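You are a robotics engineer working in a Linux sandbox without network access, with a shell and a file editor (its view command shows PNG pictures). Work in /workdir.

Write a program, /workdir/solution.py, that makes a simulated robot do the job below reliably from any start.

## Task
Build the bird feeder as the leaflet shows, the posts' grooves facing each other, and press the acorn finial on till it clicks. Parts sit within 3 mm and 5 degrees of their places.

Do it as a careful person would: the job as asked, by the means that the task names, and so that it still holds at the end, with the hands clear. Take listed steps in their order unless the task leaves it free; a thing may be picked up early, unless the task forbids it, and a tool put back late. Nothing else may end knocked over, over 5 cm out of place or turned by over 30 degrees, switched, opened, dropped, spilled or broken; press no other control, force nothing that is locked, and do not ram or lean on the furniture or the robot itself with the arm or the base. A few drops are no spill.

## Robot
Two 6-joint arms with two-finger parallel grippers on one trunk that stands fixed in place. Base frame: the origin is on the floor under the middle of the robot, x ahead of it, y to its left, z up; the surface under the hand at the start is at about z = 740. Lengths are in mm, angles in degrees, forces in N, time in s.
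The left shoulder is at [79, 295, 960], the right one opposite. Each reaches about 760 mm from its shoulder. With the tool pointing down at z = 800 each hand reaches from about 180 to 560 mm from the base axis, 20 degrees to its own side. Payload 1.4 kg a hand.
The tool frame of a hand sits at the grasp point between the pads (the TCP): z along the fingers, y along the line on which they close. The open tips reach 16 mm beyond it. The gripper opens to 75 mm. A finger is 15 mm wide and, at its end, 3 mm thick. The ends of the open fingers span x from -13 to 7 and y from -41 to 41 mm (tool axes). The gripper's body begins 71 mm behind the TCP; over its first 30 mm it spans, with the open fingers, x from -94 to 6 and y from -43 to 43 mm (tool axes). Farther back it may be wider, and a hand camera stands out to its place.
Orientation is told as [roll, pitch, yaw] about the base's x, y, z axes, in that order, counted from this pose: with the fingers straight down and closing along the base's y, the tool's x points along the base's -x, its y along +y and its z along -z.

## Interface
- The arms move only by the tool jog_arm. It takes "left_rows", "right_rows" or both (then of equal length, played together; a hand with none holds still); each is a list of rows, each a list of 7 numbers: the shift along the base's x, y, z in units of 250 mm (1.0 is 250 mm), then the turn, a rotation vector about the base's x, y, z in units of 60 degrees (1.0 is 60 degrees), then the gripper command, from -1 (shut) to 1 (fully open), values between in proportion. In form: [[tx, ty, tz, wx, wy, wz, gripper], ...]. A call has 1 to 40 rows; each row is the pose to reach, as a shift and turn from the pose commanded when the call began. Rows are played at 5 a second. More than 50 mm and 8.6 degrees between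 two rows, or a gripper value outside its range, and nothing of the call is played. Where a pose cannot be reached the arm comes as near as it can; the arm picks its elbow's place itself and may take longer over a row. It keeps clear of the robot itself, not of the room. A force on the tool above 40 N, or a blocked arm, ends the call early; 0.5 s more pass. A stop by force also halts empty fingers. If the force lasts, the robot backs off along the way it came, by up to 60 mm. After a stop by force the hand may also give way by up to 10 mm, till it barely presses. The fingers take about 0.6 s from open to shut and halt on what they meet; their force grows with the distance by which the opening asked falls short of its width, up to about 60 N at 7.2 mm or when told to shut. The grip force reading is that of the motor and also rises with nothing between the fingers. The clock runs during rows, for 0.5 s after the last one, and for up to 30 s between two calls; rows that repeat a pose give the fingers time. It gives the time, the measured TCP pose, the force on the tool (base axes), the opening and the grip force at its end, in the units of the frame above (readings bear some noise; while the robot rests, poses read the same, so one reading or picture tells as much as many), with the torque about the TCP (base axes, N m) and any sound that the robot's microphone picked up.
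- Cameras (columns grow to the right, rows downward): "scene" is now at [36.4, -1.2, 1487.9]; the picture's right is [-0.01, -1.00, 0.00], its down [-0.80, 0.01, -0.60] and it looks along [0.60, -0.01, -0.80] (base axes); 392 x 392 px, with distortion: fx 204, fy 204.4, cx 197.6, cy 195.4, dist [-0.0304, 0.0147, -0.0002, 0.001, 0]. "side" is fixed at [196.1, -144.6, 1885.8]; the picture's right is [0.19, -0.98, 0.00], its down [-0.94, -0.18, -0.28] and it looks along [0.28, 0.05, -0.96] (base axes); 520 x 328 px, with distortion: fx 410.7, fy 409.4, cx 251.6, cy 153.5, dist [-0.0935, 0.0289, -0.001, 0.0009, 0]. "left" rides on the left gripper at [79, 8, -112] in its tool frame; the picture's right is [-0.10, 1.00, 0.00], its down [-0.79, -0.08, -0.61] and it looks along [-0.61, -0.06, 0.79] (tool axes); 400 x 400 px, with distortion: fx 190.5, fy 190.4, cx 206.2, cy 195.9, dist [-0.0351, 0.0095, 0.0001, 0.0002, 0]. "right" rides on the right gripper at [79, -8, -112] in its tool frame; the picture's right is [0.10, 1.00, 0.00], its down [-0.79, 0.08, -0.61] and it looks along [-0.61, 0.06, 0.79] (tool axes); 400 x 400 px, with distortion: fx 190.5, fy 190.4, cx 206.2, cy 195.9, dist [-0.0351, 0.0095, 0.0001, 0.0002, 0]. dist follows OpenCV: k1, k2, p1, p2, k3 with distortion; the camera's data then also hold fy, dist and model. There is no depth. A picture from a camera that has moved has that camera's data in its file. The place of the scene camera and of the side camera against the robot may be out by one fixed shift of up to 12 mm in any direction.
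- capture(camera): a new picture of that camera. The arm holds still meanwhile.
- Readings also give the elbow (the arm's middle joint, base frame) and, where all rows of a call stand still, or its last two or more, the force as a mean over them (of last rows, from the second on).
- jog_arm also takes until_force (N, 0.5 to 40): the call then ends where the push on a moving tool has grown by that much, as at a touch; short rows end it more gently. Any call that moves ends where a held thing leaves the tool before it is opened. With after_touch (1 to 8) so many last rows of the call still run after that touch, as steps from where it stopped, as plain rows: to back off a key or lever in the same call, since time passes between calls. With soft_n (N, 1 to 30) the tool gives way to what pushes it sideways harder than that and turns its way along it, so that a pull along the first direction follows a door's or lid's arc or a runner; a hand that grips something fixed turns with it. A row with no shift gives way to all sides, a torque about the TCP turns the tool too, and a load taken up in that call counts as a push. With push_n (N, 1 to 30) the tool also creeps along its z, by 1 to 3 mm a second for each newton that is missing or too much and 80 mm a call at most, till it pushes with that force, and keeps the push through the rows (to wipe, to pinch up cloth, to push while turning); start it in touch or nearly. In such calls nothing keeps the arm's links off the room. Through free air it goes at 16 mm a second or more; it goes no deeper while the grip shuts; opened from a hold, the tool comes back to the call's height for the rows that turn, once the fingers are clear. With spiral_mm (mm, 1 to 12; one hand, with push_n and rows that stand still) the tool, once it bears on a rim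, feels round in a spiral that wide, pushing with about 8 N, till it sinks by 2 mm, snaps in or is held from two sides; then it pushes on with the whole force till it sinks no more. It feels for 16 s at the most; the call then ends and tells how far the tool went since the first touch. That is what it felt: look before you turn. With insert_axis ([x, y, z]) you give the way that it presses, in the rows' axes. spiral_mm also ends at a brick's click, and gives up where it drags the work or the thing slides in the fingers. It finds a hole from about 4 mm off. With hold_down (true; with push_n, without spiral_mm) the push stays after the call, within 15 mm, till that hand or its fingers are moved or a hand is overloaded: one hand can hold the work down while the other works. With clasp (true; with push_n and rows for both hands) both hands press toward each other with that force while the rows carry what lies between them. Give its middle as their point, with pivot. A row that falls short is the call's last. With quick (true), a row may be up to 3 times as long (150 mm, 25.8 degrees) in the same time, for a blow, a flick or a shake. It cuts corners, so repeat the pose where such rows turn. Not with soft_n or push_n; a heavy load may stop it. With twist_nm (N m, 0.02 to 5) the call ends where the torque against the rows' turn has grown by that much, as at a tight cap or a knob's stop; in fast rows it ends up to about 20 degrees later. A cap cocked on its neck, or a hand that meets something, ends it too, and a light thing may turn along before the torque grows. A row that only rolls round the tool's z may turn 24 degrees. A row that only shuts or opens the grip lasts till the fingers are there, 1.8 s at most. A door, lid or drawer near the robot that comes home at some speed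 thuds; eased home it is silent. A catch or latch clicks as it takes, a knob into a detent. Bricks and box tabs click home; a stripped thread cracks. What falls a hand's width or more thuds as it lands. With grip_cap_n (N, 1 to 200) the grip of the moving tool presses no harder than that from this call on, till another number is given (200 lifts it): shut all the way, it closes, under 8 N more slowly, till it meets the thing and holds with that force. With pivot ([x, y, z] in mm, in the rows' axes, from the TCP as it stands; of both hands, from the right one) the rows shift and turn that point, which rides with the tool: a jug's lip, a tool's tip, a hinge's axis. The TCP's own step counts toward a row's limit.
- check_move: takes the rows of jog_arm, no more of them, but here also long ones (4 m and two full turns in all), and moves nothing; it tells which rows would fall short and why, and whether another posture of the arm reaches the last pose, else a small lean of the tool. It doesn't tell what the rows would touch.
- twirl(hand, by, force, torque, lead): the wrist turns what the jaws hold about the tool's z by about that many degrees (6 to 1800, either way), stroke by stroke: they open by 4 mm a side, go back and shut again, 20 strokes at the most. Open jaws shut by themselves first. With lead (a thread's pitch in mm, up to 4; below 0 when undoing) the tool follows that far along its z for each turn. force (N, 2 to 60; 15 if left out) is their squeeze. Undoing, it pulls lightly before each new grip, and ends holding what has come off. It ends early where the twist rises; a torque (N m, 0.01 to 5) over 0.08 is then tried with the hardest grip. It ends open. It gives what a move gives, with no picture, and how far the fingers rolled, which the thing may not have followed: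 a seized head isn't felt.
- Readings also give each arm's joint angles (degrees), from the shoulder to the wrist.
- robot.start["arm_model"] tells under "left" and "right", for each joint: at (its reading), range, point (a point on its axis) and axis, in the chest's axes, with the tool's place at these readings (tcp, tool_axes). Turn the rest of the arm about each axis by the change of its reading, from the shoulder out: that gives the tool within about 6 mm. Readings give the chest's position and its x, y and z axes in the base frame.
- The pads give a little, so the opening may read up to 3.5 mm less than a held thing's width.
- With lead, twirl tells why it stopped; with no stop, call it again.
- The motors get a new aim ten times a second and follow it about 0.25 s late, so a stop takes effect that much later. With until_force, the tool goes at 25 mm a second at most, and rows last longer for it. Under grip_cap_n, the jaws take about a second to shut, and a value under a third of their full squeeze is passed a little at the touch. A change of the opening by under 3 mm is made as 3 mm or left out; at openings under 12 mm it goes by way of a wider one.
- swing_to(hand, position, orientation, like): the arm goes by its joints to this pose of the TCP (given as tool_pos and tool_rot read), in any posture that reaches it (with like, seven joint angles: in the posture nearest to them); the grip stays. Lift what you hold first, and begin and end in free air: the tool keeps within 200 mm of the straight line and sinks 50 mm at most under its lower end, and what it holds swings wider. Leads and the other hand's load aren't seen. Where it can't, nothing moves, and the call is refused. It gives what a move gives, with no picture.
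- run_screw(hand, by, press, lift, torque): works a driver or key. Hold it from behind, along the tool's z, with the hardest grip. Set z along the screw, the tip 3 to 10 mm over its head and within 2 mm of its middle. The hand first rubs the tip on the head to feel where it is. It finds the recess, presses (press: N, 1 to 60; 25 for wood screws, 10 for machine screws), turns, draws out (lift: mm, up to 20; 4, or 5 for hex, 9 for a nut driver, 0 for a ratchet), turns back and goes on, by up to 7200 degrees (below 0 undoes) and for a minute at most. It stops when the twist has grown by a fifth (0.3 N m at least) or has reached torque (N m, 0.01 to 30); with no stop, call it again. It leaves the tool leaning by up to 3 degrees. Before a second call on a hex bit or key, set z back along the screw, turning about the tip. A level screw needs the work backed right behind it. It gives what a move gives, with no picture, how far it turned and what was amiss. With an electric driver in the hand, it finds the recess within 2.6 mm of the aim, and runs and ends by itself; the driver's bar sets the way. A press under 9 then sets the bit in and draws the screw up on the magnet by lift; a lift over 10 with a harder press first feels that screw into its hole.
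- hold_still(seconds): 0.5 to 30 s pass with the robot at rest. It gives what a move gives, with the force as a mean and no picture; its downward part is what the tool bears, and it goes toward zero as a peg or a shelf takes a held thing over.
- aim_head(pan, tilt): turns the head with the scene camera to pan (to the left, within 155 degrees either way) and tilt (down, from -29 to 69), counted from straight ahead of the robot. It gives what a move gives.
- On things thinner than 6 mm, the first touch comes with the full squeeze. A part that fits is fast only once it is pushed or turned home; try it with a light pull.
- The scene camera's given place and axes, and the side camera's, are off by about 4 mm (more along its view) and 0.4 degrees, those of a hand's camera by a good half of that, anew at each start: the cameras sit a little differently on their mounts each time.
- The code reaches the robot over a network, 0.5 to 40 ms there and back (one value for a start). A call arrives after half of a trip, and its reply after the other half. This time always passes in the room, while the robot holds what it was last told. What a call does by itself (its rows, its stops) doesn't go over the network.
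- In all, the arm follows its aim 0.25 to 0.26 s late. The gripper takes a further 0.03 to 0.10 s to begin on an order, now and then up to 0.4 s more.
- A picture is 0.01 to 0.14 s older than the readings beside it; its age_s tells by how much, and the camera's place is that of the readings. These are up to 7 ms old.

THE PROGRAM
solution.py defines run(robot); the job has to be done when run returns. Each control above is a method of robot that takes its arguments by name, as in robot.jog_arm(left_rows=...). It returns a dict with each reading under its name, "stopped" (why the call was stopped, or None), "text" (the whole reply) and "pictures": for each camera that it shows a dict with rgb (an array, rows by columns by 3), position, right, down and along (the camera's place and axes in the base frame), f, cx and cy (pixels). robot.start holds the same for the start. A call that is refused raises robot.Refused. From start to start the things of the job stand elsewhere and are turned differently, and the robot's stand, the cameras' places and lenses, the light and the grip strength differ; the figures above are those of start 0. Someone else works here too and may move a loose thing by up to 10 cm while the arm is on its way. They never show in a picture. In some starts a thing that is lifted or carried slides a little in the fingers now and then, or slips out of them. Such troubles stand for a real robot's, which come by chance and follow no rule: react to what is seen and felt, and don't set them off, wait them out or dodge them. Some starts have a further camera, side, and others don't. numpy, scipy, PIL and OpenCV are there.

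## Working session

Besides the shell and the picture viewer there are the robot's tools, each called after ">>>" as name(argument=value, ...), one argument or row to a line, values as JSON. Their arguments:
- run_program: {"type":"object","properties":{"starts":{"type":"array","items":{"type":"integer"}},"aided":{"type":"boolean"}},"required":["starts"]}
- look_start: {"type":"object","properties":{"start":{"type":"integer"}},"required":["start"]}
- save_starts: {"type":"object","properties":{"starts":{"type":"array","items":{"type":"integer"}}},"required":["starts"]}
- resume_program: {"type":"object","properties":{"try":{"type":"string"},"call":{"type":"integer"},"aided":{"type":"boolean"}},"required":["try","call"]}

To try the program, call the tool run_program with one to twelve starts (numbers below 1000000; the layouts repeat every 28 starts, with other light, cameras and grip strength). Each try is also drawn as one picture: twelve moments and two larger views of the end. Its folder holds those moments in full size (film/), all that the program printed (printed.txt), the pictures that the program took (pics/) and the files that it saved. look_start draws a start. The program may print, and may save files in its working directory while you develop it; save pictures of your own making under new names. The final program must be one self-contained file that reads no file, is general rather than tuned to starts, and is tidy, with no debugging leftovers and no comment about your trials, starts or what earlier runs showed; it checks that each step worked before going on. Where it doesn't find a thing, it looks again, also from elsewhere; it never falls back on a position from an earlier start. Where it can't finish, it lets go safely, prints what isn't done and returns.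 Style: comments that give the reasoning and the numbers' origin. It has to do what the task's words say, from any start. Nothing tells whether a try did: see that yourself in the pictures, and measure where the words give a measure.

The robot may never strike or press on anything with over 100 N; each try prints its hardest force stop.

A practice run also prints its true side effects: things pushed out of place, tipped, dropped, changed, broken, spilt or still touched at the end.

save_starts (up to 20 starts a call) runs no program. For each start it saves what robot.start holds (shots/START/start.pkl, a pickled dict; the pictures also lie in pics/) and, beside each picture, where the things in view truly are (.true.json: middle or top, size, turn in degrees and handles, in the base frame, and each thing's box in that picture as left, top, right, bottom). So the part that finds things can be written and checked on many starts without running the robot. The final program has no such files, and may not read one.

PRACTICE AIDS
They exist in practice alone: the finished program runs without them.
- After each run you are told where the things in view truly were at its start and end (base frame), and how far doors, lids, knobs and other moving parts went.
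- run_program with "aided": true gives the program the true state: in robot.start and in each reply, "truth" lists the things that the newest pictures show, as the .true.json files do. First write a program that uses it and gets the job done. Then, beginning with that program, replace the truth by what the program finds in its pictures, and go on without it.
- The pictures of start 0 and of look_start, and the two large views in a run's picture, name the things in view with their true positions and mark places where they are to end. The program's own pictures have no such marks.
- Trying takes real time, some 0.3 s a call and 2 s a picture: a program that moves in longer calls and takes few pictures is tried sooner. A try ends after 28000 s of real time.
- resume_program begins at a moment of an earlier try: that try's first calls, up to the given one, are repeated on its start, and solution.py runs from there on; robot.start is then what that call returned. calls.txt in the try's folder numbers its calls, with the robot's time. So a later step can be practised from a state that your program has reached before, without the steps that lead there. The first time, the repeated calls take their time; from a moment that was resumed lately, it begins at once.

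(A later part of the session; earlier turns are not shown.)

```bash
cd /workdir && ls && wc -l src/* && cat build.sh && cat prog.py && cat sm.sh lg.sh
```

```text
an1.py
an10.py
an11.py
an12.py
an13.py
an2.py
an3.py
an4.py
an5.py
an6.py
an7.py
an8.py
an9.py
armfit.py
ba.py
ba2.py
ba26.pkl
ba26b.pkl
body_xy.pkl
build.sh
dbg.py
ed.py
explib.py
kin0.py
lay.py
ld.py
lg.sh
lib.py
log.txt
models0.py
p_acorn.py
p_body.py
pics
prog.py
prog_drop.py
prog_jam.py
prog_off.py
replay.py
runs
sheet.py
shots
show.py
sm.sh
solution.py
src
start0
startcams.pkl
t1.py
t2.py
t3.py
t4.py
t_acorn.py
t_gamma.py
t_plan.py
t_scene.py
t_sheet.py
t_table.py
t_track.py
t_why.py
t_x.py
v
vis.py
   175 src/10_geometry.py
   230 src/20_shapes.py
   354 src/30_picture.py
   151 src/40_estimate.py
   329 src/50_arm.py
   310 src/60_scene.py
   200 src/70_plan.py
   140 src/80_fitting.py
   330 src/85_skills.py
   294 src/90_job.py
  2513 total
#!/bin/bash
# build.sh [extra.py ...] : joins src/*.py (and practice extras) into solution.py ; lib.py is the importable copy
cd /workdir; cat src/*.py > lib.py; cat lib.py "$@" > solution.py
def practice(robot):
    job = job_for(robot)
    globals()['Job'], real = (lambda robot: job), Job
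    try: real_run(robot)
    finally: globals()['Job'] = real
#!/bin/bash
# sm.sh RUNPREFIX : one line per part
for r in /workdir/runs/$1*; do echo "== $r"; grep -E "PICK|ENTER|LOWER|SEATED|TROUBLE|Trouble|Error|SECOND|RELOC|RECOV|TINTS|DRAG|PRESS|!!|CHECKP" $r/log.txt | awk '{c=$1; $1=""; $2=""; 
 if ($3=="PICK") printf "\n%s %s %s%s", c, $4, substr($5,1,1), $7; else if ($3=="ENTER") printf " %s", ($5=="True"?"+":"-"); else if ($3=="LOWER") printf " %s", ($5=="True"?"home":"NOTHOME"); else if ($3=="SECOND") printf " 2nd"; else if ($3=="CHECKPOINT") printf " ck%s", c; else if ($3=="SEATED") {s=$0; sub(/ F .*/,"",s); sub(/ *SEATED rel/,"",s); gsub(/ +/," ",s); printf "%s", s} else printf "\n    %s%s", c, substr($0,1,200)}'; echo; done
#!/bin/bash
d=/workdir/runs/$1; [ -d $d ] || d=$(ls -d /workdir/runs/$1* | head -1)
awk -v a=$2 -v b=$3 '$1>=a && $1<=b' $d/log.txt | sed -E 's/ +/ /g; s/\[ /[/g; s/ F \[[^]]*\]//; s/ err \[.*//' | cut -c1-${4:-170}
```

```bash
cd /workdir && cat src/60_scene*
```

```text
# ---------------------------------------------------------------------------
# The scene: all things, and how pictures find and follow them.
# ---------------------------------------------------------------------------

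ON_TABLE = np.array([1.0, 1.0, 0.0, 0.0, 0.0, 1.0])
# How far from flat a part may rest that fell onto something: the base's rim lifts one side by 8 mm.
PROPPED = np.array([0.0, 0.0, 5.0, 8.0, 8.0, 0.0])
# Symmetry about z in degrees (0: round).
SYMMETRY = {"base": 90, "frame": 90, "roof": 90, "post": 360, "wall": 180, "pane": 180,
            "cone": 0, "cupola": 0, "acorn": 0, "post rack": 180, "panel rack": 360}
# How far a part can shift and lean in a hole or slot, about its foot.
PLAY = {"post": (0.3, 0.3, 0.1, 0.5, 0.5, 0.8), "wall": (0.8, 0.4, 0.1, 1.5, 0.2, 0.5),
        "pane": (0.8, 0.4, 0.1, 1.5, 0.2, 0.5), "cone": (0.4, 0.4, 0.2, 0.3, 0.3, 0.0),
        "frame": (0.5, 0.5, 0.2, 0.2, 0.2, 0.5), "roof": (0.6, 0.6, 0.3, 0.3, 0.3, 0.8),
        "cupola": (0.4, 0.4, 0.3, 0.6, 0.6, 0.0), "acorn": (0.3, 0.3, 0.5, 1.0, 1.0, 0.0)}
# The middle of the part of a hand's picture that the fingers leave free, in the tool's axes.
SIGHT_LINE = np.array([-0.26, 0.0, 0.966])
LYING_ACORN = shift(z=11.5) @ turn("y", -88) @ shift(z=-18)
LYING = {"acorn": LYING_ACORN, "post": shift(z=12) @ turn("y", -90) @ shift(z=-TENON - POST_BODY / 2)}


def attitudes(kind):
    """The ways in which a thing may rest on the table."""
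    if kind == "leaflet":
        return [turn("z", yaw) for yaw in range(-40, 41, 10)]
    if kind in LYING:
        return [turn("z", yaw) @ LYING[kind] for yaw in range(0, 360, 20 if kind == "acorn" else 10)]
    return [turn("z", -yaw) for yaw in range(0, SYMMETRY[kind] or 1, 10)]


class View:
    """A picture with the camera that took it. It is good until that camera moves."""

    def __init__(self, picture, camera):
        self.picture, self.camera = picture, camera
        self.seen = {}


class Scene:
    def __init__(self, robot):
        self.robot, self.filter, self.rng = robot, Filter(), np.random.default_rng(0)
        self.left, self.right = self.arms = Arm(self, "left", 1), Arm(self, "right", -1)
        self.head = Node(self.filter, None, np.eye(4), np.zeros(6))
        self.head_grey = self.head_reported = None
        kinds = ["leaflet", "base", "panel rack", "post rack", "roof", "frame", "cupola", "cone", "acorn"]
        self.loose = [Thing(self.filter, kind) for kind in kinds]
        (self.leaflet, self.base, self.panel_rack, self.post_rack,
         self.roof, self.frame, self.cupola, self.cone, self.acorn) = self.loose
        self.posts = [Thing(self.filter, "post") for _ in RACK_SLOTS]
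        self.panels = [Thing(self.filter, kind) for kind in PANELS]
        self.post_holes = [Seat(self.post_rack, shift(x, 0, 10), TENON) for x in RACK_SLOTS]
        slots = [Seat(self.panel_rack, shift(x, 0, 8) @ turn("z", 90), 20.0) for x in RACK_SLOTS]
        for part, seat in zip(self.posts + self.panels, self.post_holes + slots):
            part.seat = seat
            part.put(seat.parent, seat.local, PLAY[part.kind])
        self.things = self.loose + self.posts + self.panels
        self.table_top, self.clicked, self.least_gap = None, False, ROOMY

    def take(self, reply):
        self.clicked |= any(sound in str(reply.get("heard")) for sound in ("snap", "click"))
        for arm in self.arms:
            arm.note(read_pose(reply, arm.name))
            arm.gap = reply[arm.name + "_finger_gap"]

    def note_table(self, view):
        """Outline the table's top, from its blue in a picture by the head."""
        blue = cv2.erode((view.picture.match("table") > 0.5).astype(np.uint8), np.ones((3, 3), np.uint8))
        patches = cv2.findContours(blue, cv2.RETR_EXTERNAL, cv2.CHAIN_APPROX_SIMPLE)[0]
        largest = max(map(cv2.contourArea, patches), default=0)
        if largest < 0.02 * blue.size:
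            raise Trouble("the table is not to be seen")
        pixels = np.vstack([patch for patch in patches if cv2.contourArea(patch) > 0.15 * largest])
        eye, rays = view.camera.pose[:3, 3], view.picture.rays(pixels) @ view.camera.pose[:3, :3].T
        self.table_top = cv2.convexHull((eye + rays * (TABLE - eye[2]) / rays[:, 2:])[:, :2].astype(np.float32))

    def inland(self, points):
        """How far these points all are from the table's edge; under 0 if one is beyond it."""
        return min(cv2.pointPolygonTest(self.table_top, (float(x), float(y)), True) for x, y, *_ in points)

    def riders(self, thing):
        return [other for other in self.things if other.rides_on(thing)]

    def obstacles(self, arm=None, without=(), extra=()):
        """All that this arm has to keep clear of; without an arm, all but the arms."""
        members, balls = self.arms[arm is self.left].body() if arm else ([], [])
        members += [(thing.shape, thing.pose) for thing in self.things
                    if thing.found and thing not in without and not (arm and thing is arm.load)]
        return Cluster([*members, *extra], balls)

    def blockers(self, camera, without, absent=None):
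        """What may hide something from a camera: shapes, each with a swell in mm, and balls."""
        bodies = [(thing.shape, thing.pose, 0.3) for thing in self.things if thing.found and thing not in without]
        balls = []
        for arm in self.arms:
            members, links = arm.body()
            if arm is absent:
                continue
            if camera is arm.camera:
                bodies += [(shape, pose, 1.5) for shape, pose in members if shape is not HAND_CAMERA]
            else:
                bodies += [(shape, pose, 3.0) for shape, pose in members]
                balls += list(links)
        return bodies, balls

    def look(self, arm=None):
        """A new picture from a hand, or from the head."""
        name = arm.name if arm else "scene"
        shot = self.robot.capture(camera=name)["pictures"][name]
        if arm:
            picture = Picture(shot, arm.grey)
            arm.grey = picture.grey
            return View(picture, arm.camera)
        picture = Picture(shot, self.head_grey)
        if self.head_reported is None or np.abs(difference(picture.reported, self.head_reported)).max() > 0.5:
            # The task's figures: a fixed shift of up to 12 mm, and about 4 mm and 0.4 degrees on top.
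            self.head.put(None, picture.reported, [8.0, 8.0, 9.0, 0.5, 0.5, 0.5])
        self.head_grey, self.head_reported = picture.grey, picture.reported
        return View(picture, self.head)

    def sight(self, view, thing, slack=None, frame=None, riders=()):
        """Fit a thing's edges. Slack widens the doubt along a frame's axes."""
        pivot = shift(*thing.middle)
        slopes = thing.slopes_against(view.camera, pivot)
        spread = self.filter.spread(slopes)
        if slack is not None:
            root = np.linalg.solve(twists(pivot), twists(pivot if frame is None else frame)) * slack
            spread = spread + root @ root.T
        group = [thing, *riders]
        members = [(member.shape, member.pose) for member in group]
        sighting = Sighting(view.picture, view.camera.pose, members, *self.blockers(view.camera, group),
                            pivot[:3, 3], spread, self.rng)
        sighting.slopes = slopes
        return sighting

    def believe(self, view, thing, sighting):
        self.filter.learn(sighting.slopes, sighting.information, sighting.evidence)
        view.seen[thing], thing.missed = sighting, 0
        if thing.kind == "post" and not thing.fitted and view.camera is not self.head:
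            self.note_grooves(view, thing)

    def size_in(self, view, thing):
        """Radius in px of a thing that is at least partly in the picture, else 0."""
        local = carry(inverse(view.camera.pose) @ thing.pose, thing.shape.corners)
        share = (view.picture.contains(view.picture.project(local)) & (local[:, 2] > 20)).mean()
        return math.sqrt(share) * thing.shape.radius * view.picture.focal[0] / np.linalg.norm(local.mean(0))

    def study(self, view, but=()):
        """Learn from the things that are where they should be, the large ones first, as they fix the camera."""
        sizes = {thing: self.size_in(view, thing) for thing in self.things
                 if thing.found and thing not in (self.leaflet, *but, *view.seen)}
        for thing in sorted(sizes, key=lambda thing: -sizes[thing] / (1 + 2 * (thing.parent is not None))):
            if sizes[thing] > 9:
                sighting = self.sight(view, thing)
                if sighting.good:
                    self.believe(view, thing, sighting)
                elif sighting.expected > 150 and sighting.edge_share < 0.35 and sighting.colour_share < 0.5:
                    thing.missed += 1
        if self.panel_rack in view.seen and all(panel.parent is self.panel_rack for panel in self.panels):
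            self.note_tints(view)

    def taken(self, view, without):
        """The pixels that belong to other things and to the arms."""
        taken, to_camera = np.zeros(view.picture.size[::-1], np.float32), inverse(view.camera.pose)
        bodies, balls = self.blockers(view.camera, without)
        hulls = [carry(pose, hull) for shape, pose, _ in bodies if shape.colour != "glass" for hull in shape.hulls]
        hulls += [ball[:3] + np.vstack([square(ball[3], -ball[3]), square(ball[3], ball[3])]) for ball in balls]
        for hull in hulls:
            local = carry(to_camera, hull)
            if local[:, 2].min() > 20:
                cv2.fillConvexPoly(taken, cv2.convexHull(view.picture.project(local).round().astype(np.int32)), 1)
        return taken

    def find(self, view, thing, ways=None, centre=None, reach=None, support=None):
        """Search a picture for a thing on the table or on a support, everywhere or within reach of a centre."""
        riders = self.riders(thing)
        level, ground = (TABLE + TOPS[support.kind], support.shape.colour) if support else (TABLE, "table")
        members = [(member.shape, inverse(thing.pose) @ member.pose) for member in (thing, *riders)]
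        pitch = 70 if view.camera is self.head else 45
        if centre is None:
            places = itertools.product(range(170, 1050, pitch), range(-700, 701, pitch), [level])
        else:
            steps = pitch * np.arange(-(reach // pitch) - 1, reach // pitch + 2)
            places = [(centre[0] + x, centre[1] + y, level) for x in steps for y in steps
                      if math.hypot(x, y) < reach + pitch * 0.6]
        places = [place for place in places if self.inland([place]) > -pitch]
        taken = self.taken(view, (thing, *riders, support))
        search = Search(view.picture, view.camera.pose, members, pitch, ground, taken)
        ranked = [(score, pose) for score, pose in search.ranked(places, ways or attitudes(thing.kind))
                  if self.inland([pose[:3, 3]]) > 0]
        slack = ON_TABLE * (6, 6, 0, 0, 0, 8) * (2 if view.camera is self.head else 1) + PROPPED * bool(support)
        tried, best = [], (0.3, None, None)
        for score, pose in ranked:
            if score < max(0.2, 0.7 * ranked[0][0]) or len(tried) == 6:
                break
            if any(np.linalg.norm(difference(pose, other) / (15, 15, 15, 25, 25, 25)) < 1 for other in tried):
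                continue
            tried.append(pose)
            was = thing.parent, thing.local
            thing.parent, thing.local = None, pose
            sighting = self.sight(view, thing, slack, riders=riders)
            thing.parent, thing.local = was
            merit = score * (0.3 + sighting.edge_share) * (0.3 + sighting.colour_share)
            if merit > best[0] and sighting.edge_share > 0.45:
                best = merit, pose, sighting
        _, pose, sighting = best
        if sighting is None:
            return False
        thing.put(None, pose, slack + (0, 0, 0.1, 0.05, 0.05, 0), shift(*carry(pose, thing.shape.centre)))
        self.believe(view, thing, sighting)
        if support:
            thing.hang_on(support)
        if view.camera is self.head:
            thing.loosen(ON_TABLE * (2, 2, 0, 0, 0, 60 / thing.shape.radius), shift(*thing.middle))
        for member in (thing, *riders):
            member.found, view.seen[member] = True, sighting
        return True

    def sample(self, view, thing, image, points):
        """An image's values at points of a thing; nan where they are hidden."""
        points, eye = carry(thing.pose, points), view.camera.pose
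        bodies, balls = self.blockers(view.camera, [thing])
        local = carry(inverse(eye), points)
        pixels = view.picture.project(local)
        shown = (unhidden(eye[:3, 3], points, bodies + [(thing.shape, thing.pose, -0.35)], balls)
                 & view.picture.contains(pixels) & (local[:, 2] > 20))
        return np.where(shown, Picture.read(image, pixels[None])[0], np.nan)

    def note_grooves(self, view, post):
        """Add to the evidence for a groove in the post's +x, +y, -x and -y faces.

        A groove is darker than its flanks by 0.5 or more in log light, wood grain by 0.2 at most.
        """
        top = TENON + POST_BODY
        shade = np.log(view.picture.light.mean(2) + 0.004)
        to_camera = inverse(view.camera.pose) @ post.pose
        for k, middle in itertools.product(range(4), (np.linspace((12, 0, 30), (12, 0, top - 5), 10),
                                                      np.linspace((8.5, 0, top), (11, 0, top), 3))):
            lines = [carry(turn("z", 90 * k), middle + (0, y, 0)) for y in (-7.3, -1, 1, 7.3)]
            left, near, far, right = (self.sample(view, post, shade, line) for line in lines)
            dark = np.minimum(left, right) - np.minimum(near, far)
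            one, other = (view.picture.project(carry(to_camera, line)) for line in lines[::3])
            along = one[-1] - one[0]
            width = np.abs((other - one) @ (along[1], -along[0])) / np.linalg.norm(along) * 5.2 / 14.6
            post.grooves[k] += np.nansum((np.clip(dark, 0, 0.7) - 0.35) * np.clip(width - 1.2, 0, 2))
        pairs = post.grooves + np.roll(post.grooves, -1)
        k = int(pairs.argmax())
        if k:
            post.rename_axes(turn("z", 90 * k))
            post.grooves = np.roll(post.grooves, -k)

    def note_tints(self, view):
        """Tell the walls from the panes, which take 0.15 or more of log red out of what lies behind them."""
        for panel in self.panels:
            eye = carry(inverse(panel.pose), view.camera.pose[:3, 3])
            if abs(eye[1]) > 0.15 * np.linalg.norm(eye):
                points = [(x, math.copysign(2, eye[1]), z) for x in (-28, 0, 28) for z in (45, 65, 85)]
                red = self.sample(view, panel, view.picture.chroma[..., 0], points)
                panel.tints += list(red[np.isfinite(red)])
        self.panels.sort(key=lambda panel: -np.median(panel.tints or 0.04))
        for panel, kind in zip(self.panels, PANELS):
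            panel.kind = kind

    def confirm(self, view, thing, slack, frame=None, scales=(1.0,)):
        """Is the thing, with what stands on it, within slack of its place? None if the picture does not tell."""
        riders = self.riders(thing)
        best, loose, doubtful = self.sight(view, thing, riders=riders), None, False
        for scale in scales:
            if best.length > 40 and best.edged(0.85):
                break
            wide = self.sight(view, thing, scale * slack, frame, riders=riders)
            doubtful |= wide.good
            # A wider search always finds somewhat more, so it has to do clearly better.
            better = wide.score > 1.12 * best.score + 6 and wide.edged(best.edge_share - 0.05)
            # A panel's few straight edges are easily matched by others behind it: the farther off, the more must show.
            least = 0.55 + (thing.kind in PANELS) * min(wide.surprise, 15) / 75
            if wide.good and wide.edged(least) and (better or not best.edged(0.55)):
                best, loose = wide, scale * slack
        # Deep shade may spoil the colours, but so many edges do not lie right by chance.
        if not (best.good or best.length > 40 and best.edged(0.75)):
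            return None if doubtful or best.expected < 70 or best.edge_share > 0.8 else False
        if loose is not None:
            thing.loosen(loose, frame)
        if loose is not None or not riders:
            self.believe(view, thing, best)
        return True

    def vantage(self, arm, point, distance, probes, unlike=(), hidden=(), margin=35.0):
        """Readings at which a hand's camera sees the probe points, from a direction unlike those given."""
        choices = []
        for azimuth, tilt, far in itertools.product(range(-180, 180, 20), range(-15, 80, 15), (1.0, 1.25, 1.6, 2.1)):
            pose = turn("z", azimuth) @ turn("y", -tilt) @ TOOL_DOWN
            pose[:3, 3] = point - pose[:3, :3] @ (arm.mount[:3, 3] + far * distance * SIGHT_LINE)
            read = arm.solve(pose, 6)
            if read is not None:
                way = pose[:3, :3] @ SIGHT_LINE
                cost = (np.abs(read - arm.read).max() / 150 + 1.5 * (far - 1) + abs(tilt - 30) / 100
                        + sum(3 * (way @ other) ** 2 for other in unlike))
                choices.append((cost, len(choices), read, pose))
        moving, obstacles = arm.laden(), self.obstacles(arm)
        bodies, balls = self.blockers(arm.camera, hidden, arm)
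        best = math.inf, None
        for cost, _, read, pose in sorted(choices):
            if cost > best[0]:
                break
            cost += 4 * (1 - unhidden(carry(pose, arm.mount[:3, 3]), probes, bodies, balls).mean())
            if cost < best[0] and arm.clearance(read, moving, obstacles, margin) >= margin:
                best = cost, read
        return best[1]
```

```bash
cd /workdir && cat src/85_skills*
```

```text
# ---------------------------------------------------------------------------
# Skills: find things, pick a part up, seat it, press it, drag the base.
# ---------------------------------------------------------------------------

SLIDE = np.array([4.0, 0.2, 4.0, 0.4, 5.0, 0.4])   # how a part may have slid between the pads, in the tool's axes
BUMP = ON_TABLE * 5                                # how a touch may have moved a thing on the table
MISFIT = np.array([2.0, 2.0, 5.0, 3.0, 3.0, 3.0])  # how a part may sit that has not gone home
MOVED = 140.0                                      # someone may move a thing by 100 mm


class Worker:
    def __init__(self, robot):
        self.robot, self.scene = robot, Scene(robot)
        self.shunned = []   # the (arm, grip) of each pick that failed

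    def other(self, arm):
        return self.scene.arms[arm is self.scene.left]

    def park(self, arm):
        """Beside the table, where the arm hides nothing from the head."""
        read = joint_angles(arm.side, shift(210, 510 * arm.side, 1010) @ turn("z", 55 * arm.side) @ TOOL_DOWN)
        if np.abs(read - arm.read).max() > 6:
            arm.travel(read)

    def rise(self, arm):
        """Straight up, as the way to the side may no longer be free."""
        for up in (110, 70, 40):
            if arm.pose[2, 3] < TABLE + 280 - up and arm.solve(shift(z=up) @ arm.pose) is not None:
                arm.line(shift(z=up) @ arm.pose, 25)
                break

    def nearest_arms(self, point):
        return sorted(self.scene.arms, key=lambda arm: (arm.load is not None, -arm.side * point[1]))

    def view_of(self, arm, point, probes, distance, **options):
        """A picture of a place, taken by this hand; None if it can't get there."""
        scene = self.scene
        self.park(self.other(arm))
        read = scene.vantage(arm, point, distance, probes, **options)
        if read is None:
            return None
        arm.travel(read)
        return scene.look(arm)

    def close_views(self, thing, distance=220, arms=None, margin=35.0):
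        """Pictures of a thing, each from another side."""
        directions = []
        for arm in 2 * list(arms or self.nearest_arms(thing.middle)):
            view = self.view_of(arm, thing.middle, carry(thing.pose, thing.shape.corners), distance, margin=margin,
                                unlike=directions, hidden=[thing, *self.scene.riders(thing)])
            if view:
                directions.append(arm.pose[:3, :3] @ SIGHT_LINE)
                yield view

    def wide_views(self, centre):
        """Pictures to search in: the head's, then the hands' from over a place, and from all over the table."""
        scene = self.scene
        for arm in scene.arms:
            self.park(arm)
        yield scene.look()
        spots = [(x, y, TABLE) for y in (0, -300, 300) for x in (380, 620)]
        for spot in np.array(spots if centre is None else [centre, *spots]):
            for arm in self.nearest_arms(spot):
                view = self.view_of(arm, spot, spot + square(60, 15), 340, margin=70.0)
                if view:
                    yield view

    def survey(self):
        scene = self.scene
        view = next(self.wide_views(None))
        scene.note_table(view)
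        for thing in scene.loose:
            scene.find(view, thing)
        # Large things first and from high up: the hands are not yet where they seem to be.
        for arm, things in ((scene.right, (scene.frame, scene.base)), (scene.left, (scene.panel_rack, scene.base))):
            for thing in things:
                for view in itertools.islice(self.close_views(thing, 330, [arm], 60.0), int(thing.found)):
                    scene.study(view)
        for thing in scene.loose:
            if not thing.found and thing is not scene.leaflet:
                self.relocate(thing)

    def relocate(self, thing):
        """Search for a thing on the table, and make sure of it from close by."""
        scene = self.scene
        centre, ways = thing.middle if thing.found else None, attitudes(thing.kind)
        if thing.found and scene.riders(thing):
            ways = [turn("z", heading(thing.pose) + yaw) for yaw in (0, 10, -10, 20, -20, 30, -30, 40, -40)]
        places = []
        for view in self.wide_views(centre):
            scene.study(view, but=[thing, *scene.riders(thing)])
            if thing.found and scene.find(view, thing, ways, centre, MOVED) or scene.find(view, thing, ways):
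                if self.examine(thing, ways) or any(math.dist(thing.middle, place) < 10 for place in places):
                    return
                places.append(thing.middle)
        raise Trouble(f"the {thing.kind} is not to be found")

    def examine(self, thing, ways):
        """Find a thing anew from close by; the head sees too little of how it is turned."""
        scene = self.scene
        for view in itertools.islice(self.close_views(thing, 140 + thing.shape.radius), 2):
            scene.study(view, but=[thing, *scene.riders(thing)])
            if scene.find(view, thing, ways, thing.middle, 20):
                return True
        return False

    def regard(self, view, thing, slack):
        """Learn from a picture, and tell whether the thing is in its place (None: it does not show)."""
        scene, root = self.scene, thing.root
        if root is not thing and scene.confirm(view, root, BUMP, shift(*root.middle)) is False:
            raise Missing(root)
        scene.study(view, but=[thing, *scene.riders(thing)])
        return scene.confirm(view, thing, slack, shift(*thing.middle))

    def grasp(self, arm, part, grip):
        """Close the fingers on a part, with two looks on the way."""
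        scene = self.scene
        self.park(self.other(arm))
        arm.opening = grip.opening
        if np.linalg.norm(part.doubt(arm.tool, shift(*part.middle))[:3]) > 3:
            for view in itertools.islice(self.close_views(part, arms=[arm]), 1):
                if self.regard(view, part, BUMP) is False:
                    raise Missing(part)

        def hand(back):
            return shift(z=-1.5 * grip.low) @ part.pose @ grip.pose @ shift(z=-back)

        read = arm.solve(hand(BACK_OFF))
        if read is None:
            raise Trouble(f"the {part.kind} is out of reach")
        arm.travel(read)
        for back, within in ((18, 3.0), (0, (2.2, 2.2, 1.6 if grip.low else 2.2))):
            if self.regard(scene.look(arm), part, 0.6 * BUMP) is False:
                raise Missing(part)
            arm.settle(hand(back), grip.point, within)
        arm.set_opening(0)
        # The pads give by about 1.5 mm.
        if abs(arm.gap + 1.5 - grip.width) > min(3.5 if grip.true else 8.0, grip.width / 2):
            self.let_go(arm, grip)
            raise Missing(part)

    def let_go(self, arm, grip):
        arm.load = None
        arm.set_opening(grip.opening)
        arm.line(arm.pose @ shift(z=-BACK_OFF))

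    def pick(self, arm, part, grip):
        self.shunned.append((arm, grip))
        self.grasp(arm, part, grip)
        self.shunned.pop()
        pads, depth = arm.pose @ shift(*grip.point), part.seat.depth if part.seat else 0.0
        part.haunts = [Seat(part.parent, part.local, depth)] if depth else []
        arm.load, arm.grip, part.seat, part.fell = part, grip, None, False
        # The pads centre the part and square it up; along them it stays where it was.
        part.hang_on(arm.tool)
        part.loosen((0.4, 2.0, 0.4, 2.0, 0.7, 2.0), pads)
        if grip.true:
            part.pin(arm.tool, arm.pose @ inverse(grip.pose), (FREE, 0.3, FREE, 0.6, FREE, 0.6), pads)
        arm.line(shift(z=depth + HOVER) @ arm.pose, 8)

    def watch(self, arm, seat, view):
        """Learn from a picture of the held part and its seat. Tells whether both were seen."""
        scene, part = self.scene, arm.load
        root = seat.parent and seat.parent.root
        there = not root or scene.confirm(view, root, BUMP, shift(*root.middle))
        if there is False:
            raise Missing(root)
        scene.study(view, but=[part])
        pads = arm.pose @ shift(*arm.grip.point)
        return bool(there and scene.confirm(view, part, SLIDE, pads, (1.0, 2.5)))

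    def second_look(self, arm, seat, directions):
        """Let the other hand look at part and seat from the side, unlike the directions tried, which it adds to."""
        scene, other, part = self.scene, self.other(arm), arm.load
        probes = np.vstack([carry(part.pose, part.shape.corners), carry(seat.pose, part.shape.corners)])
        unlike = [arm.pose[:3, :3] @ SIGHT_LINE] + [part.pose[:3, 0]] * (part.kind in PANELS)
        for _ in range(2):
            read = scene.vantage(other, part.pose[:3, 3], 240, probes, unlike + directions, [part], 45)
            if read is None:
                break
            other.travel(read)
            directions.append(other.pose[:3, :3] @ SIGHT_LINE)
            if self.watch(arm, seat, scene.look(other)):
                break

    def line_up(self, arm, fitting, unsure):
        """Bring the held part close over its seat, till a last look finds its foot within 5 mm of the earlier ones."""
        part, seat, directions = arm.load, fitting.seat, []
        # The hand that holds it sees a panel only edge on, and the acorn too small to tell how far off it is.
        unsure = unsure or part.kind in (*PANELS, "acorn") or part.doubt(seat.parent, part.pose)[:3].max() > 1.2
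        for again in range(3):
            if again:
                fitting.lift()
            if again or unsure:
                self.second_look(arm, seat, directions)
            foot = part.local[:3, 3].copy()
            arm.settle(fitting.tool(14), foot, 3.5)
            self.watch(arm, seat, self.scene.look(arm))
            if math.dist(foot, part.local[:3, 3]) < 5:
                break

    def lead_in(self, arm, fitting, seen):
        """Get the held part's foot into its seat, aimed ever farther aside, and with new looks after three misses."""
        for attempt in range(12):
            if attempt % 3 == 0:
                if attempt:
                    fitting.lift()
                self.line_up(arm, fitting, attempt or not seen)
            if fitting.enter(self.scene.rng.normal(0, min(attempt // 2, 3) * 0.4, 2)):
                return
        raise Jammed(f"the {arm.load.kind} does not go in")

    def seat(self, arm, seat):
        scene, part, fitting = self.scene, arm.load, Fitting(arm, seat)
        self.park(self.other(arm))
        read = arm.solve(fitting.tool(HOVER))
        if read is None:
            raise Trouble(f"the {part.kind}'s place is out of reach")
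        arm.travel(read)
        part.haunts = [seat] * bool(seat.depth) + part.haunts[-1:]
        seen = self.watch(arm, seat, scene.look(arm))
        try:
            if seat.depth:
                self.lead_in(arm, fitting, seen)
            if not fitting.lower():
                raise Jammed(f"the {part.kind} does not go home")
        except Jammed:
            fitting.lift()
            raise
        part.seat = seat
        part.put(seat.parent, seat.local, PLAY[part.kind] if seat.depth else 0.6 * BUMP)
        self.let_go(arm, arm.grip)
        self.verify(arm, part)

    def verify(self, arm, part):
        """See that a part that was let go is still there."""
        scene, other = self.scene, self.other(arm)
        views = (scene.look(eyes) for eyes in ([other] if part.kind in PANELS else [arm]))
        for view in itertools.chain(views, itertools.islice(self.close_views(part, arms=[arm]), 2)):
            if self.regard(view, part, MISFIT):
                return
        raise Missing(part)

    def sits_in(self, part, seat):
        """Look whether a part is in this seat, or nearly."""
        part.put(seat.parent, seat.local, PLAY[part.kind])
        part.seat = seat
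        return any(self.regard(view, part, 2 * MISFIT) for view in itertools.islice(self.close_views(part), 2))

    def lies_on(self, part, support):
        """Look whether a part has fallen onto this low thing. It takes two pictures to tell how it rests there."""
        scene, found = self.scene, False
        for view in itertools.islice(self.close_views(support), 3):
            scene.study(view, but=[part])
            if found and scene.confirm(view, part, MISFIT, shift(*part.middle)):
                # It cannot have sunk in, and the fingertips need all the room that there is.
                gap = Cluster([(support.shape, np.eye(4))]).gap(Cluster([(part.shape, np.eye(4))]), part.local, 0.0)
                part.local = shift(z=min(-gap, 2.0)) @ part.local
                return True
            found = scene.find(view, part, None, support.middle, support.shape.radius, support)
        return False

    def recover(self, thing):
        """Find a thing that is not where it should be."""
        for arm in self.scene.arms:
            if arm.load is thing:
                thing.hang_on(None)
                arm.load, thing.fell = None, True
                arm.set_opening(arm.grip.opening)
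            self.rise(arm)
        last = thing.pose
        if not thing.haunts and thing.seat and thing.seat.depth:
            thing.haunts = [thing.seat]
        if any(self.sits_in(thing, seat) for seat in thing.haunts):
            return
        thing.put(None, last, np.zeros(6))
        if thing.kind in PANELS:
            # A panel that lies flat is wider than the fingers open.
            raise Trouble(f"a {thing.kind} is in none of the slots that it could be in")
        thing.seat, thing.grooves = None, np.zeros(4)
        for support in self.scene.loose if thing.fell else ():
            # A part may bounce or roll on by some 50 mm.
            near = math.dist(support.middle[:2], last[:2, 3]) < support.shape.radius + 50
            if near and support.kind in TOPS and support is not thing and not support.parent:
                if self.lies_on(thing, support):
                    return
                thing.put(None, last, np.zeros(6))
        self.relocate(thing)

    def press(self, part):
        """Take the standing part anew, as steeply as an arm can, and push it down till it clicks."""
        scene = self.scene
        if scene.clicked:
            return
        planner = Planner(scene, part, self.shunned)
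        _, arm, grip, _ = planner.carry(planner.origin, [planner.origin])
        if arm is None:
            raise Trouble(f"no hand can press the {part.kind}")
        self.shunned.append((arm, grip))
        self.grasp(arm, part, grip)
        pose = arm.pose
        # Such catches take 25 N at most, and the joints' friction eats a few more.
        for force in (12, 20, 27, 33):
            arm.stroke([(pose, -force * UP, 6), (pose, -force * UP, 3)], grip.point)
            arm.stroke([(pose, NO_FORCE, 3)], grip.point)
            if scene.clicked:
                break
        self.let_go(arm, grip)
        if not scene.clicked:
            raise Trouble(f"the {part.kind} does not click")
        self.verify(arm, part)

    def drag(self, arm, thing, grip, seat):
        """Slide a thing over the table, against a friction of about half its weight."""
        friction = 0.45 * sum(WEIGHTS[member.kind] for member in (thing, *self.scene.riders(thing)))
        self.grasp(arm, thing, grip)
        start, held = thing.pose, inverse(thing.pose) @ arm.pose
        way = (seat.pose - start)[:3, 3]
        for _ in range(3):
            pull, rows = friction * way / max(np.linalg.norm(way), 15), int(np.linalg.norm(way) / 6) + 8
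            arm.stroke([(seat.pose @ held, pull, rows), (seat.pose @ held, NO_FORCE, 2)], grip.point)
            way = (seat.pose - arm.pose @ inverse(held))[:3, 3] * (1, 1, 0)
            if np.linalg.norm(way) < 10:
                break
        end = arm.pose @ inverse(held)
        thing.put(None, shift(*end[:2, 3], TABLE) @ turn("z", heading(end)), BUMP)
        self.let_go(arm, grip)
        self.verify(arm, thing)
```

```bash
cd /workdir && cat src/90_job*
```

```text
# ---------------------------------------------------------------------------
# The job, in the leaflet's order.
# ---------------------------------------------------------------------------

TRIES = 9          # at one step
EASY = 1.5         # Planner.reach of a panel's seat, up to which the hand leans by less than 50 degrees


def misfit(part):
    """How far a part is from its seat, as a share of the 3 mm and 5 degrees that the task allows."""
    middle = shift(*part.shape.centre)
    off = difference(part.local @ middle, part.seat.local @ middle)
    return max(np.linalg.norm(off[:3]) / 3, np.linalg.norm(off[3:]) / 5)


class Job(Worker):
    def __init__(self, robot):
        super().__init__(robot)
        base = self.scene.base
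        self.prepared = None    # where the base stood when all was last found within reach
        # In each socket the post's two grooves face the neighbouring sockets.
        self.sockets = [Seat(base, shift(i * SOCKET, j * SOCKET, FLOOR - TENON) @ turn("z", 180 + 90 * k), TENON)
                        for k, (i, j) in enumerate(CORNERS)]

    def free(self, seats, part=None):
        """The seats that no other part stands in."""
        taken = [thing.pose[:3, 3] for thing in self.scene.things if thing.seat and thing is not part]
        return [seat for seat in seats if all(np.linalg.norm(seat.pose[:3, 3] - at) > 10 for at in taken)]

    def sides(self):
        posts = [min(self.scene.posts, key=lambda post: np.linalg.norm(post.pose[:3, 3] - socket.pose[:3, 3]))
                 for socket in self.sockets]
        return [Seat(self.scene.base, SIDES[k], POST_BODY, (posts[k], posts[(k + 1) % 4])) for k in range(4)]

    def stops(self, part):
        """Places where the part can be put down to be taken anew."""
        if part.kind == "post":
            return [way for seat in self.free(self.sockets + self.scene.post_holes, part) for way in seat.turns(90)]
        if part.kind in PANELS:
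            return [way for seat in self.free(self.sides(), part) for way in seat.turns(180)]
        return self.table_stops(part)

    def table_stops(self, part, *keep_free):
        """Open places on the table, also away from the base at these poses."""
        scene = self.scene
        others, body = scene.obstacles(without=[part]), Cluster([(part.shape, np.eye(4))])
        bases = Cluster([(scene.base.shape, pose) for pose in (scene.base.pose, *keep_free)])
        room = {}
        for spot in itertools.product(range(260, 701, 20), range(-500, 501, 20)):
            point = np.array([(*spot, TABLE + 10.0)])
            # The feeder grows tall, so the hand needs more room beside it than beside other things.
            room[spot] = min(scene.inland(point), others.distance(point, 130.0), bases.distance(point, 150.0) - 20)
        # Beyond the part's own size, room counts for more than nearness up to a hand's width.
        least, ample = min(part.shape.radius + 12, 95), max(110, part.shape.radius + 10)
        spots = []
        for spot in sorted(room, key=lambda spot: math.hypot(spot[0] - 420, spot[1] / 2) - 2 * min(room[spot], ample)):
            if room[spot] > least and len(spots) < 8 and all(math.dist(spot, at) > 100 for at in spots):
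                spots.append(spot)
        step = 30 if part.kind == "acorn" else 15 if part.kind == "roof" else 45 if SYMMETRY[part.kind] else 60
        lying = LYING.get(part.kind, np.eye(4))
        poses = [shift(*spot, TABLE) @ turn("z", yaw) @ lying for spot in spots for yaw in range(0, 360, step)]
        return [Seat(None, pose, 0.0) for pose in poses if others.gap(body, pose, 12.0) >= 12]

    def journey(self, part, goals):
        return Planner(self.scene, part, self.shunned).journey(goals, self.stops(part))

    def next_part(self):
        """The part that is to go on next, and the ways in which it may sit."""
        scene, base = self.scene, self.scene.base
        if not scene.cone.fitted:
            return scene.cone, Seat(base, shift(z=FLOOR), 12.0).turns(20)
        posts = [post for post in scene.posts if not post.fitted]
        if posts:
            # The far sockets first, while no other post is in the hand's way.
            sockets = sorted(self.free(self.sockets), key=lambda seat: -math.dist(seat.pose[:2, 3], (60, 200)))
            posts.sort(key=lambda post: math.dist(post.middle[:2], (60, 150)))
            choices = [(post, [socket]) for socket in sockets for post in posts]
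            return next((choice for choice in choices if self.journey(*choice)[0] < math.inf), choices[0])
        panels = [panel for panel in scene.panels if not panel.fitted]
        if panels:
            sides = self.sides()
            free = self.free(sides)
            panels = [panel for panel in panels if panel.kind == panels[0].kind]
            if len(free) == 3:
                free = [side for k, side in enumerate(sides) if sides[k - 2] not in free]
            costs = {(panel, side): self.journey(panel, side.turns(180))[0] for panel in panels for side in free}
            # The hardest side first, while the others can still serve as stops. Its twin must suit the opposite one.
            side = max(free, key=lambda side: min(costs[panel, side] for panel in panels))
            opposite = sides[sides.index(side) - 2]
            totals = {panel: costs[panel, side] + sum(min(costs.get((twin, opposite), 0), 50) for twin in panels
                                                      if twin is not panel) for panel in panels}
            return min(panels, key=totals.get), side.turns(180)
        if not scene.frame.fitted:
            return scene.frame, Seat(base, shift(z=FLOOR + POST_BODY), 11.0, scene.posts).turns(90)
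        if not scene.roof.fitted:
            return scene.roof, Seat(scene.frame, shift(z=FRAME_THICK - ROOF_PLUG), ROOF_PLUG).turns(90)
        if not scene.cupola.fitted:
            return scene.cupola, Seat(scene.roof, shift(z=ROOF_BLOCK[1]), ROOF_PIN_TOP - ROOF_BLOCK[1]).turns(20)
        high = ROOF_BLOCK[1] + CUPOLA_HIGH
        return scene.acorn, Seat(scene.roof, shift(z=high), ROOF_PIN_TOP - high).turns(15)

    def persist(self, step, *arguments):
        """Do a step; where it fails, put right what is amiss and do it again."""
        scene, missing, failure = self.scene, [], None
        for _ in range(TRIES):
            try:
                missing += [thing for thing in scene.loose
                            if thing.missed > 1 and not thing.fitted and thing not in missing]
                while missing:
                    self.recover(missing[-1])
                    missing.pop().missed = 0
                return step(*arguments)
            except Trouble as trouble:
                print("Trying again, as", trouble)
                failure = trouble
                if isinstance(trouble, Missing) and trouble.thing not in missing:
                    missing.append(trouble.thing)
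        raise failure

    def bring(self, part, goals):
        """Carry a part to one of the goals, by way of stops if need be, and anew if it sits badly there."""
        arrivals = 0
        for _ in range(8):
            if part.seat in goals:
                arrivals += 1
                if not part.seat.depth or part.kind == "acorn" or misfit(part) < 1 or arrivals == 3:
                    return
            cost, legs = self.journey(part, goals)
            if cost < math.inf:
                _, arm, grip, seat = legs[0]
                if arm.load is not part:
                    self.pick(arm, part, grip)
                try:
                    self.seat(arm, seat)
                except Jammed:
                    self.lay_down(part)
                    raise
            elif not (self.lay_down(part)
                      or self.slide_base(self.base_seats(), lambda: self.journey(part, goals)[0] < math.inf)):
                if self.scene.least_gap == TIGHT:
                    break
                self.scene.least_gap = TIGHT
        raise Trouble(f"no hand can bring the {part.kind} to its place")

    def lay_down(self, part):
        """Put down a part that may lie askew in the fingers, unless it would topple. Tells whether it did."""
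        for arm in self.scene.arms:
            if arm.load is part and part.kind not in ("post", *PANELS):
                self.put_down(arm)
                return arm.load is None
        return False

    def strain(self, pose):
        """How hard the hardest side would be to reach with a panel, were the base at this pose."""
        planner = Planner(self.scene, self.scene.panels[0])
        grips = [grip for grip in grips_for("wall", False) if not grip.cost]
        # The hand that is far from the rack gets a panel only by way of a stop.
        arms = list(zip(self.nearest_arms(self.scene.panel_rack.middle), (0.0, 0.5)))
        return max(min((planner.reach(arm, grip, seat) or (6.0,))[0] + extra for arm, extra in arms for grip in grips)
                   for seat in (Seat(None, pose @ side, POST_BODY) for side in SIDES))

    def base_seats(self, without=()):
        """Places to which the base can be slid, the best first. They cost the effort, less the strain saved."""
        scene, base = self.scene, self.scene.base
        others = scene.obstacles(without=[base, *scene.riders(base), *without])
        body = Cluster([(base.shape, np.eye(4))])
        room, strain = others.gap(body, base.pose, 30.0) - 2, self.strain(base.pose)
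        weight = 0.3 if all(panel.fitted for panel in scene.panels) else 4.0
        seats = []
        for x, y, yaw in itertools.product((40, 0, -25, -50, -80, -120, -160), (-120, -60, -30, 0, 30, 60, 120),
                                           range(-45, 46, 15)):
            pose, effort = shift(x, y) @ base.pose @ turn("z", yaw), math.hypot(x, y, 2 * yaw) / 70
            way = (blend(base.pose, pose, share) for share in np.linspace(0, 1, int(3.5 * effort) + 2)[1:-1])
            if (effort and scene.inland(carry(pose, base.shape.corners)) > 5 and others.gap(body, pose, 30.0) > room
                    and all(others.gap(body, step, 14.0) > min(room, 12) for step in way)):
                seats.append(Seat(None, pose, 0.0, cost=weight * (self.strain(pose) - strain) + effort))
        return sorted(seats, key=lambda seat: seat.cost)

    def slide_base(self, seats, wanted=lambda: True):
        """Slide the base to the first of the seats at which wanted() would hold. Tells whether there is one."""
        base = self.scene.base
        planner, here = Planner(self.scene, base, self.shunned), base.local
        for seat in seats:
            _, arm, grip, _ = planner.carry(planner.origin, [seat])
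            if arm and planner.room(arm, grip, Seat(None, blend(here, seat.pose, 0.5), 0.0)) < math.inf:
                base.local = seat.pose
                good, base.local = wanted(), here
                if good:
                    self.drag(arm, base, grip, seat)
                    return True
        return False

    def ease_base(self):
        """Draw the base nearer, or turn it, if one of its sides is hard to reach."""
        scene, base = self.scene, self.scene.base
        if self.strain(base.pose) < EASY:
            return
        small = scene.acorn, scene.cupola
        seats, best = self.base_seats(), self.base_seats(small)[:1]
        if best and best[0].cost + 2.5 < min([0.0] + [seat.cost for seat in seats]):
            there = Cluster([(base.shape, best[0].pose)])
            for part in small:
                if there.distance(part.middle[None], 70.0) < 70:
                    self.set_aside(part, best[0].pose)
            seats = self.base_seats()
        self.slide_base([seat for seat in seats if seat.cost < -0.5])

    def set_aside(self, part, *keep_free):
        """Lay a part in an open place, if a hand can. Tells whether it did."""
        stops = self.table_stops(part, *keep_free)
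        if self.journey(part, stops)[0] == math.inf:
            return False
        self.bring(part, stops)
        return True

    def fetch(self, part):
        """Take a part from behind the base now, if the feeder would later bar the way to it."""
        def ease(*to_come):
            planner = Planner(self.scene, part, to_come=[(SHAPES[kind], self.scene.base.pose) for kind in to_come])
            return planner.carry(planner.origin, [planner.origin])[0]

        def movable():
            planner = Planner(self.scene, part)
            return ease() < 8 and planner.carry(planner.origin, self.table_stops(part))[0] < math.inf

        if ease("feeder") > 6 and not self.set_aside(part):
            self.slide_base(self.base_seats()[:80], lambda: ease("feeder") < 6 or movable())
            if ease("feeder") > 6:
                self.set_aside(part)

    def prepare(self):
        """Bring all that is still needed within reach, before the feeder grows."""
        scene = self.scene
        if not all(panel.fitted for panel in scene.panels):
            self.ease_base()
        if self.prepared is None and not self.examine(scene.acorn, attitudes("acorn")):
            raise Missing(scene.acorn)
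        self.prepared = scene.base.middle
        for part in (scene.acorn, scene.cupola, scene.frame):
            if not part.fitted:
                self.fetch(part)
        self.prepared = scene.base.middle

    def fit_next(self):
        part, goals = self.next_part()
        self.scene.clicked = False
        self.persist(self.bring, part, goals)
        part.fitted, self.scene.least_gap = True, ROOMY

    def build(self):
        scene = self.scene
        if not scene.base.found:
            self.persist(self.survey)
        while not scene.acorn.fitted:
            if scene.cone.fitted and (self.prepared is None or math.dist(self.prepared, scene.base.middle) > 25):
                self.persist(self.prepare)
            self.fit_next()
        self.persist(self.press, scene.acorn)

    def undone(self):
        scene = self.scene
        parts = [scene.cone, *scene.posts, *scene.panels, scene.frame, scene.roof, scene.cupola, scene.acorn]
        return [part.kind for part in parts if not part.fitted] + ["the acorn's click"] * (not scene.clicked)

    def put_down(self, arm):
        """Leave what the hand holds in any safe place: where it came from, or on the table."""
        part = arm.load
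        # After a slide the fingers may stand out under the part, so that it has to drop a few mm.
        on_table = [[Seat(None, shift(z=up) @ seat.pose, 0.0) for seat in self.table_stops(part)] for up in (0, 6, 12)]
        for seats in (self.stops(part), part.haunts, *on_table):
            with contextlib.suppress(Trouble):
                seat = arm.load and Planner(self.scene, part).carry(None, seats)[3]
                if seat:
                    self.seat(arm, seat)

    def withdraw(self):
        for arm in self.scene.arms:
            if arm.load:
                self.put_down(arm)
            with contextlib.suppress(Trouble):
                self.park(arm)


def run(robot):
    job = Job(robot)
    try:
        job.build()
        print("The feeder is built, and the acorn has clicked.")
    except (Trouble, robot.Refused, np.linalg.LinAlgError, cv2.error) as trouble:
        print(f"Giving up, as {trouble}. Not done:", ", ".join(job.undone()))
    finally:
        job.withdraw()
```

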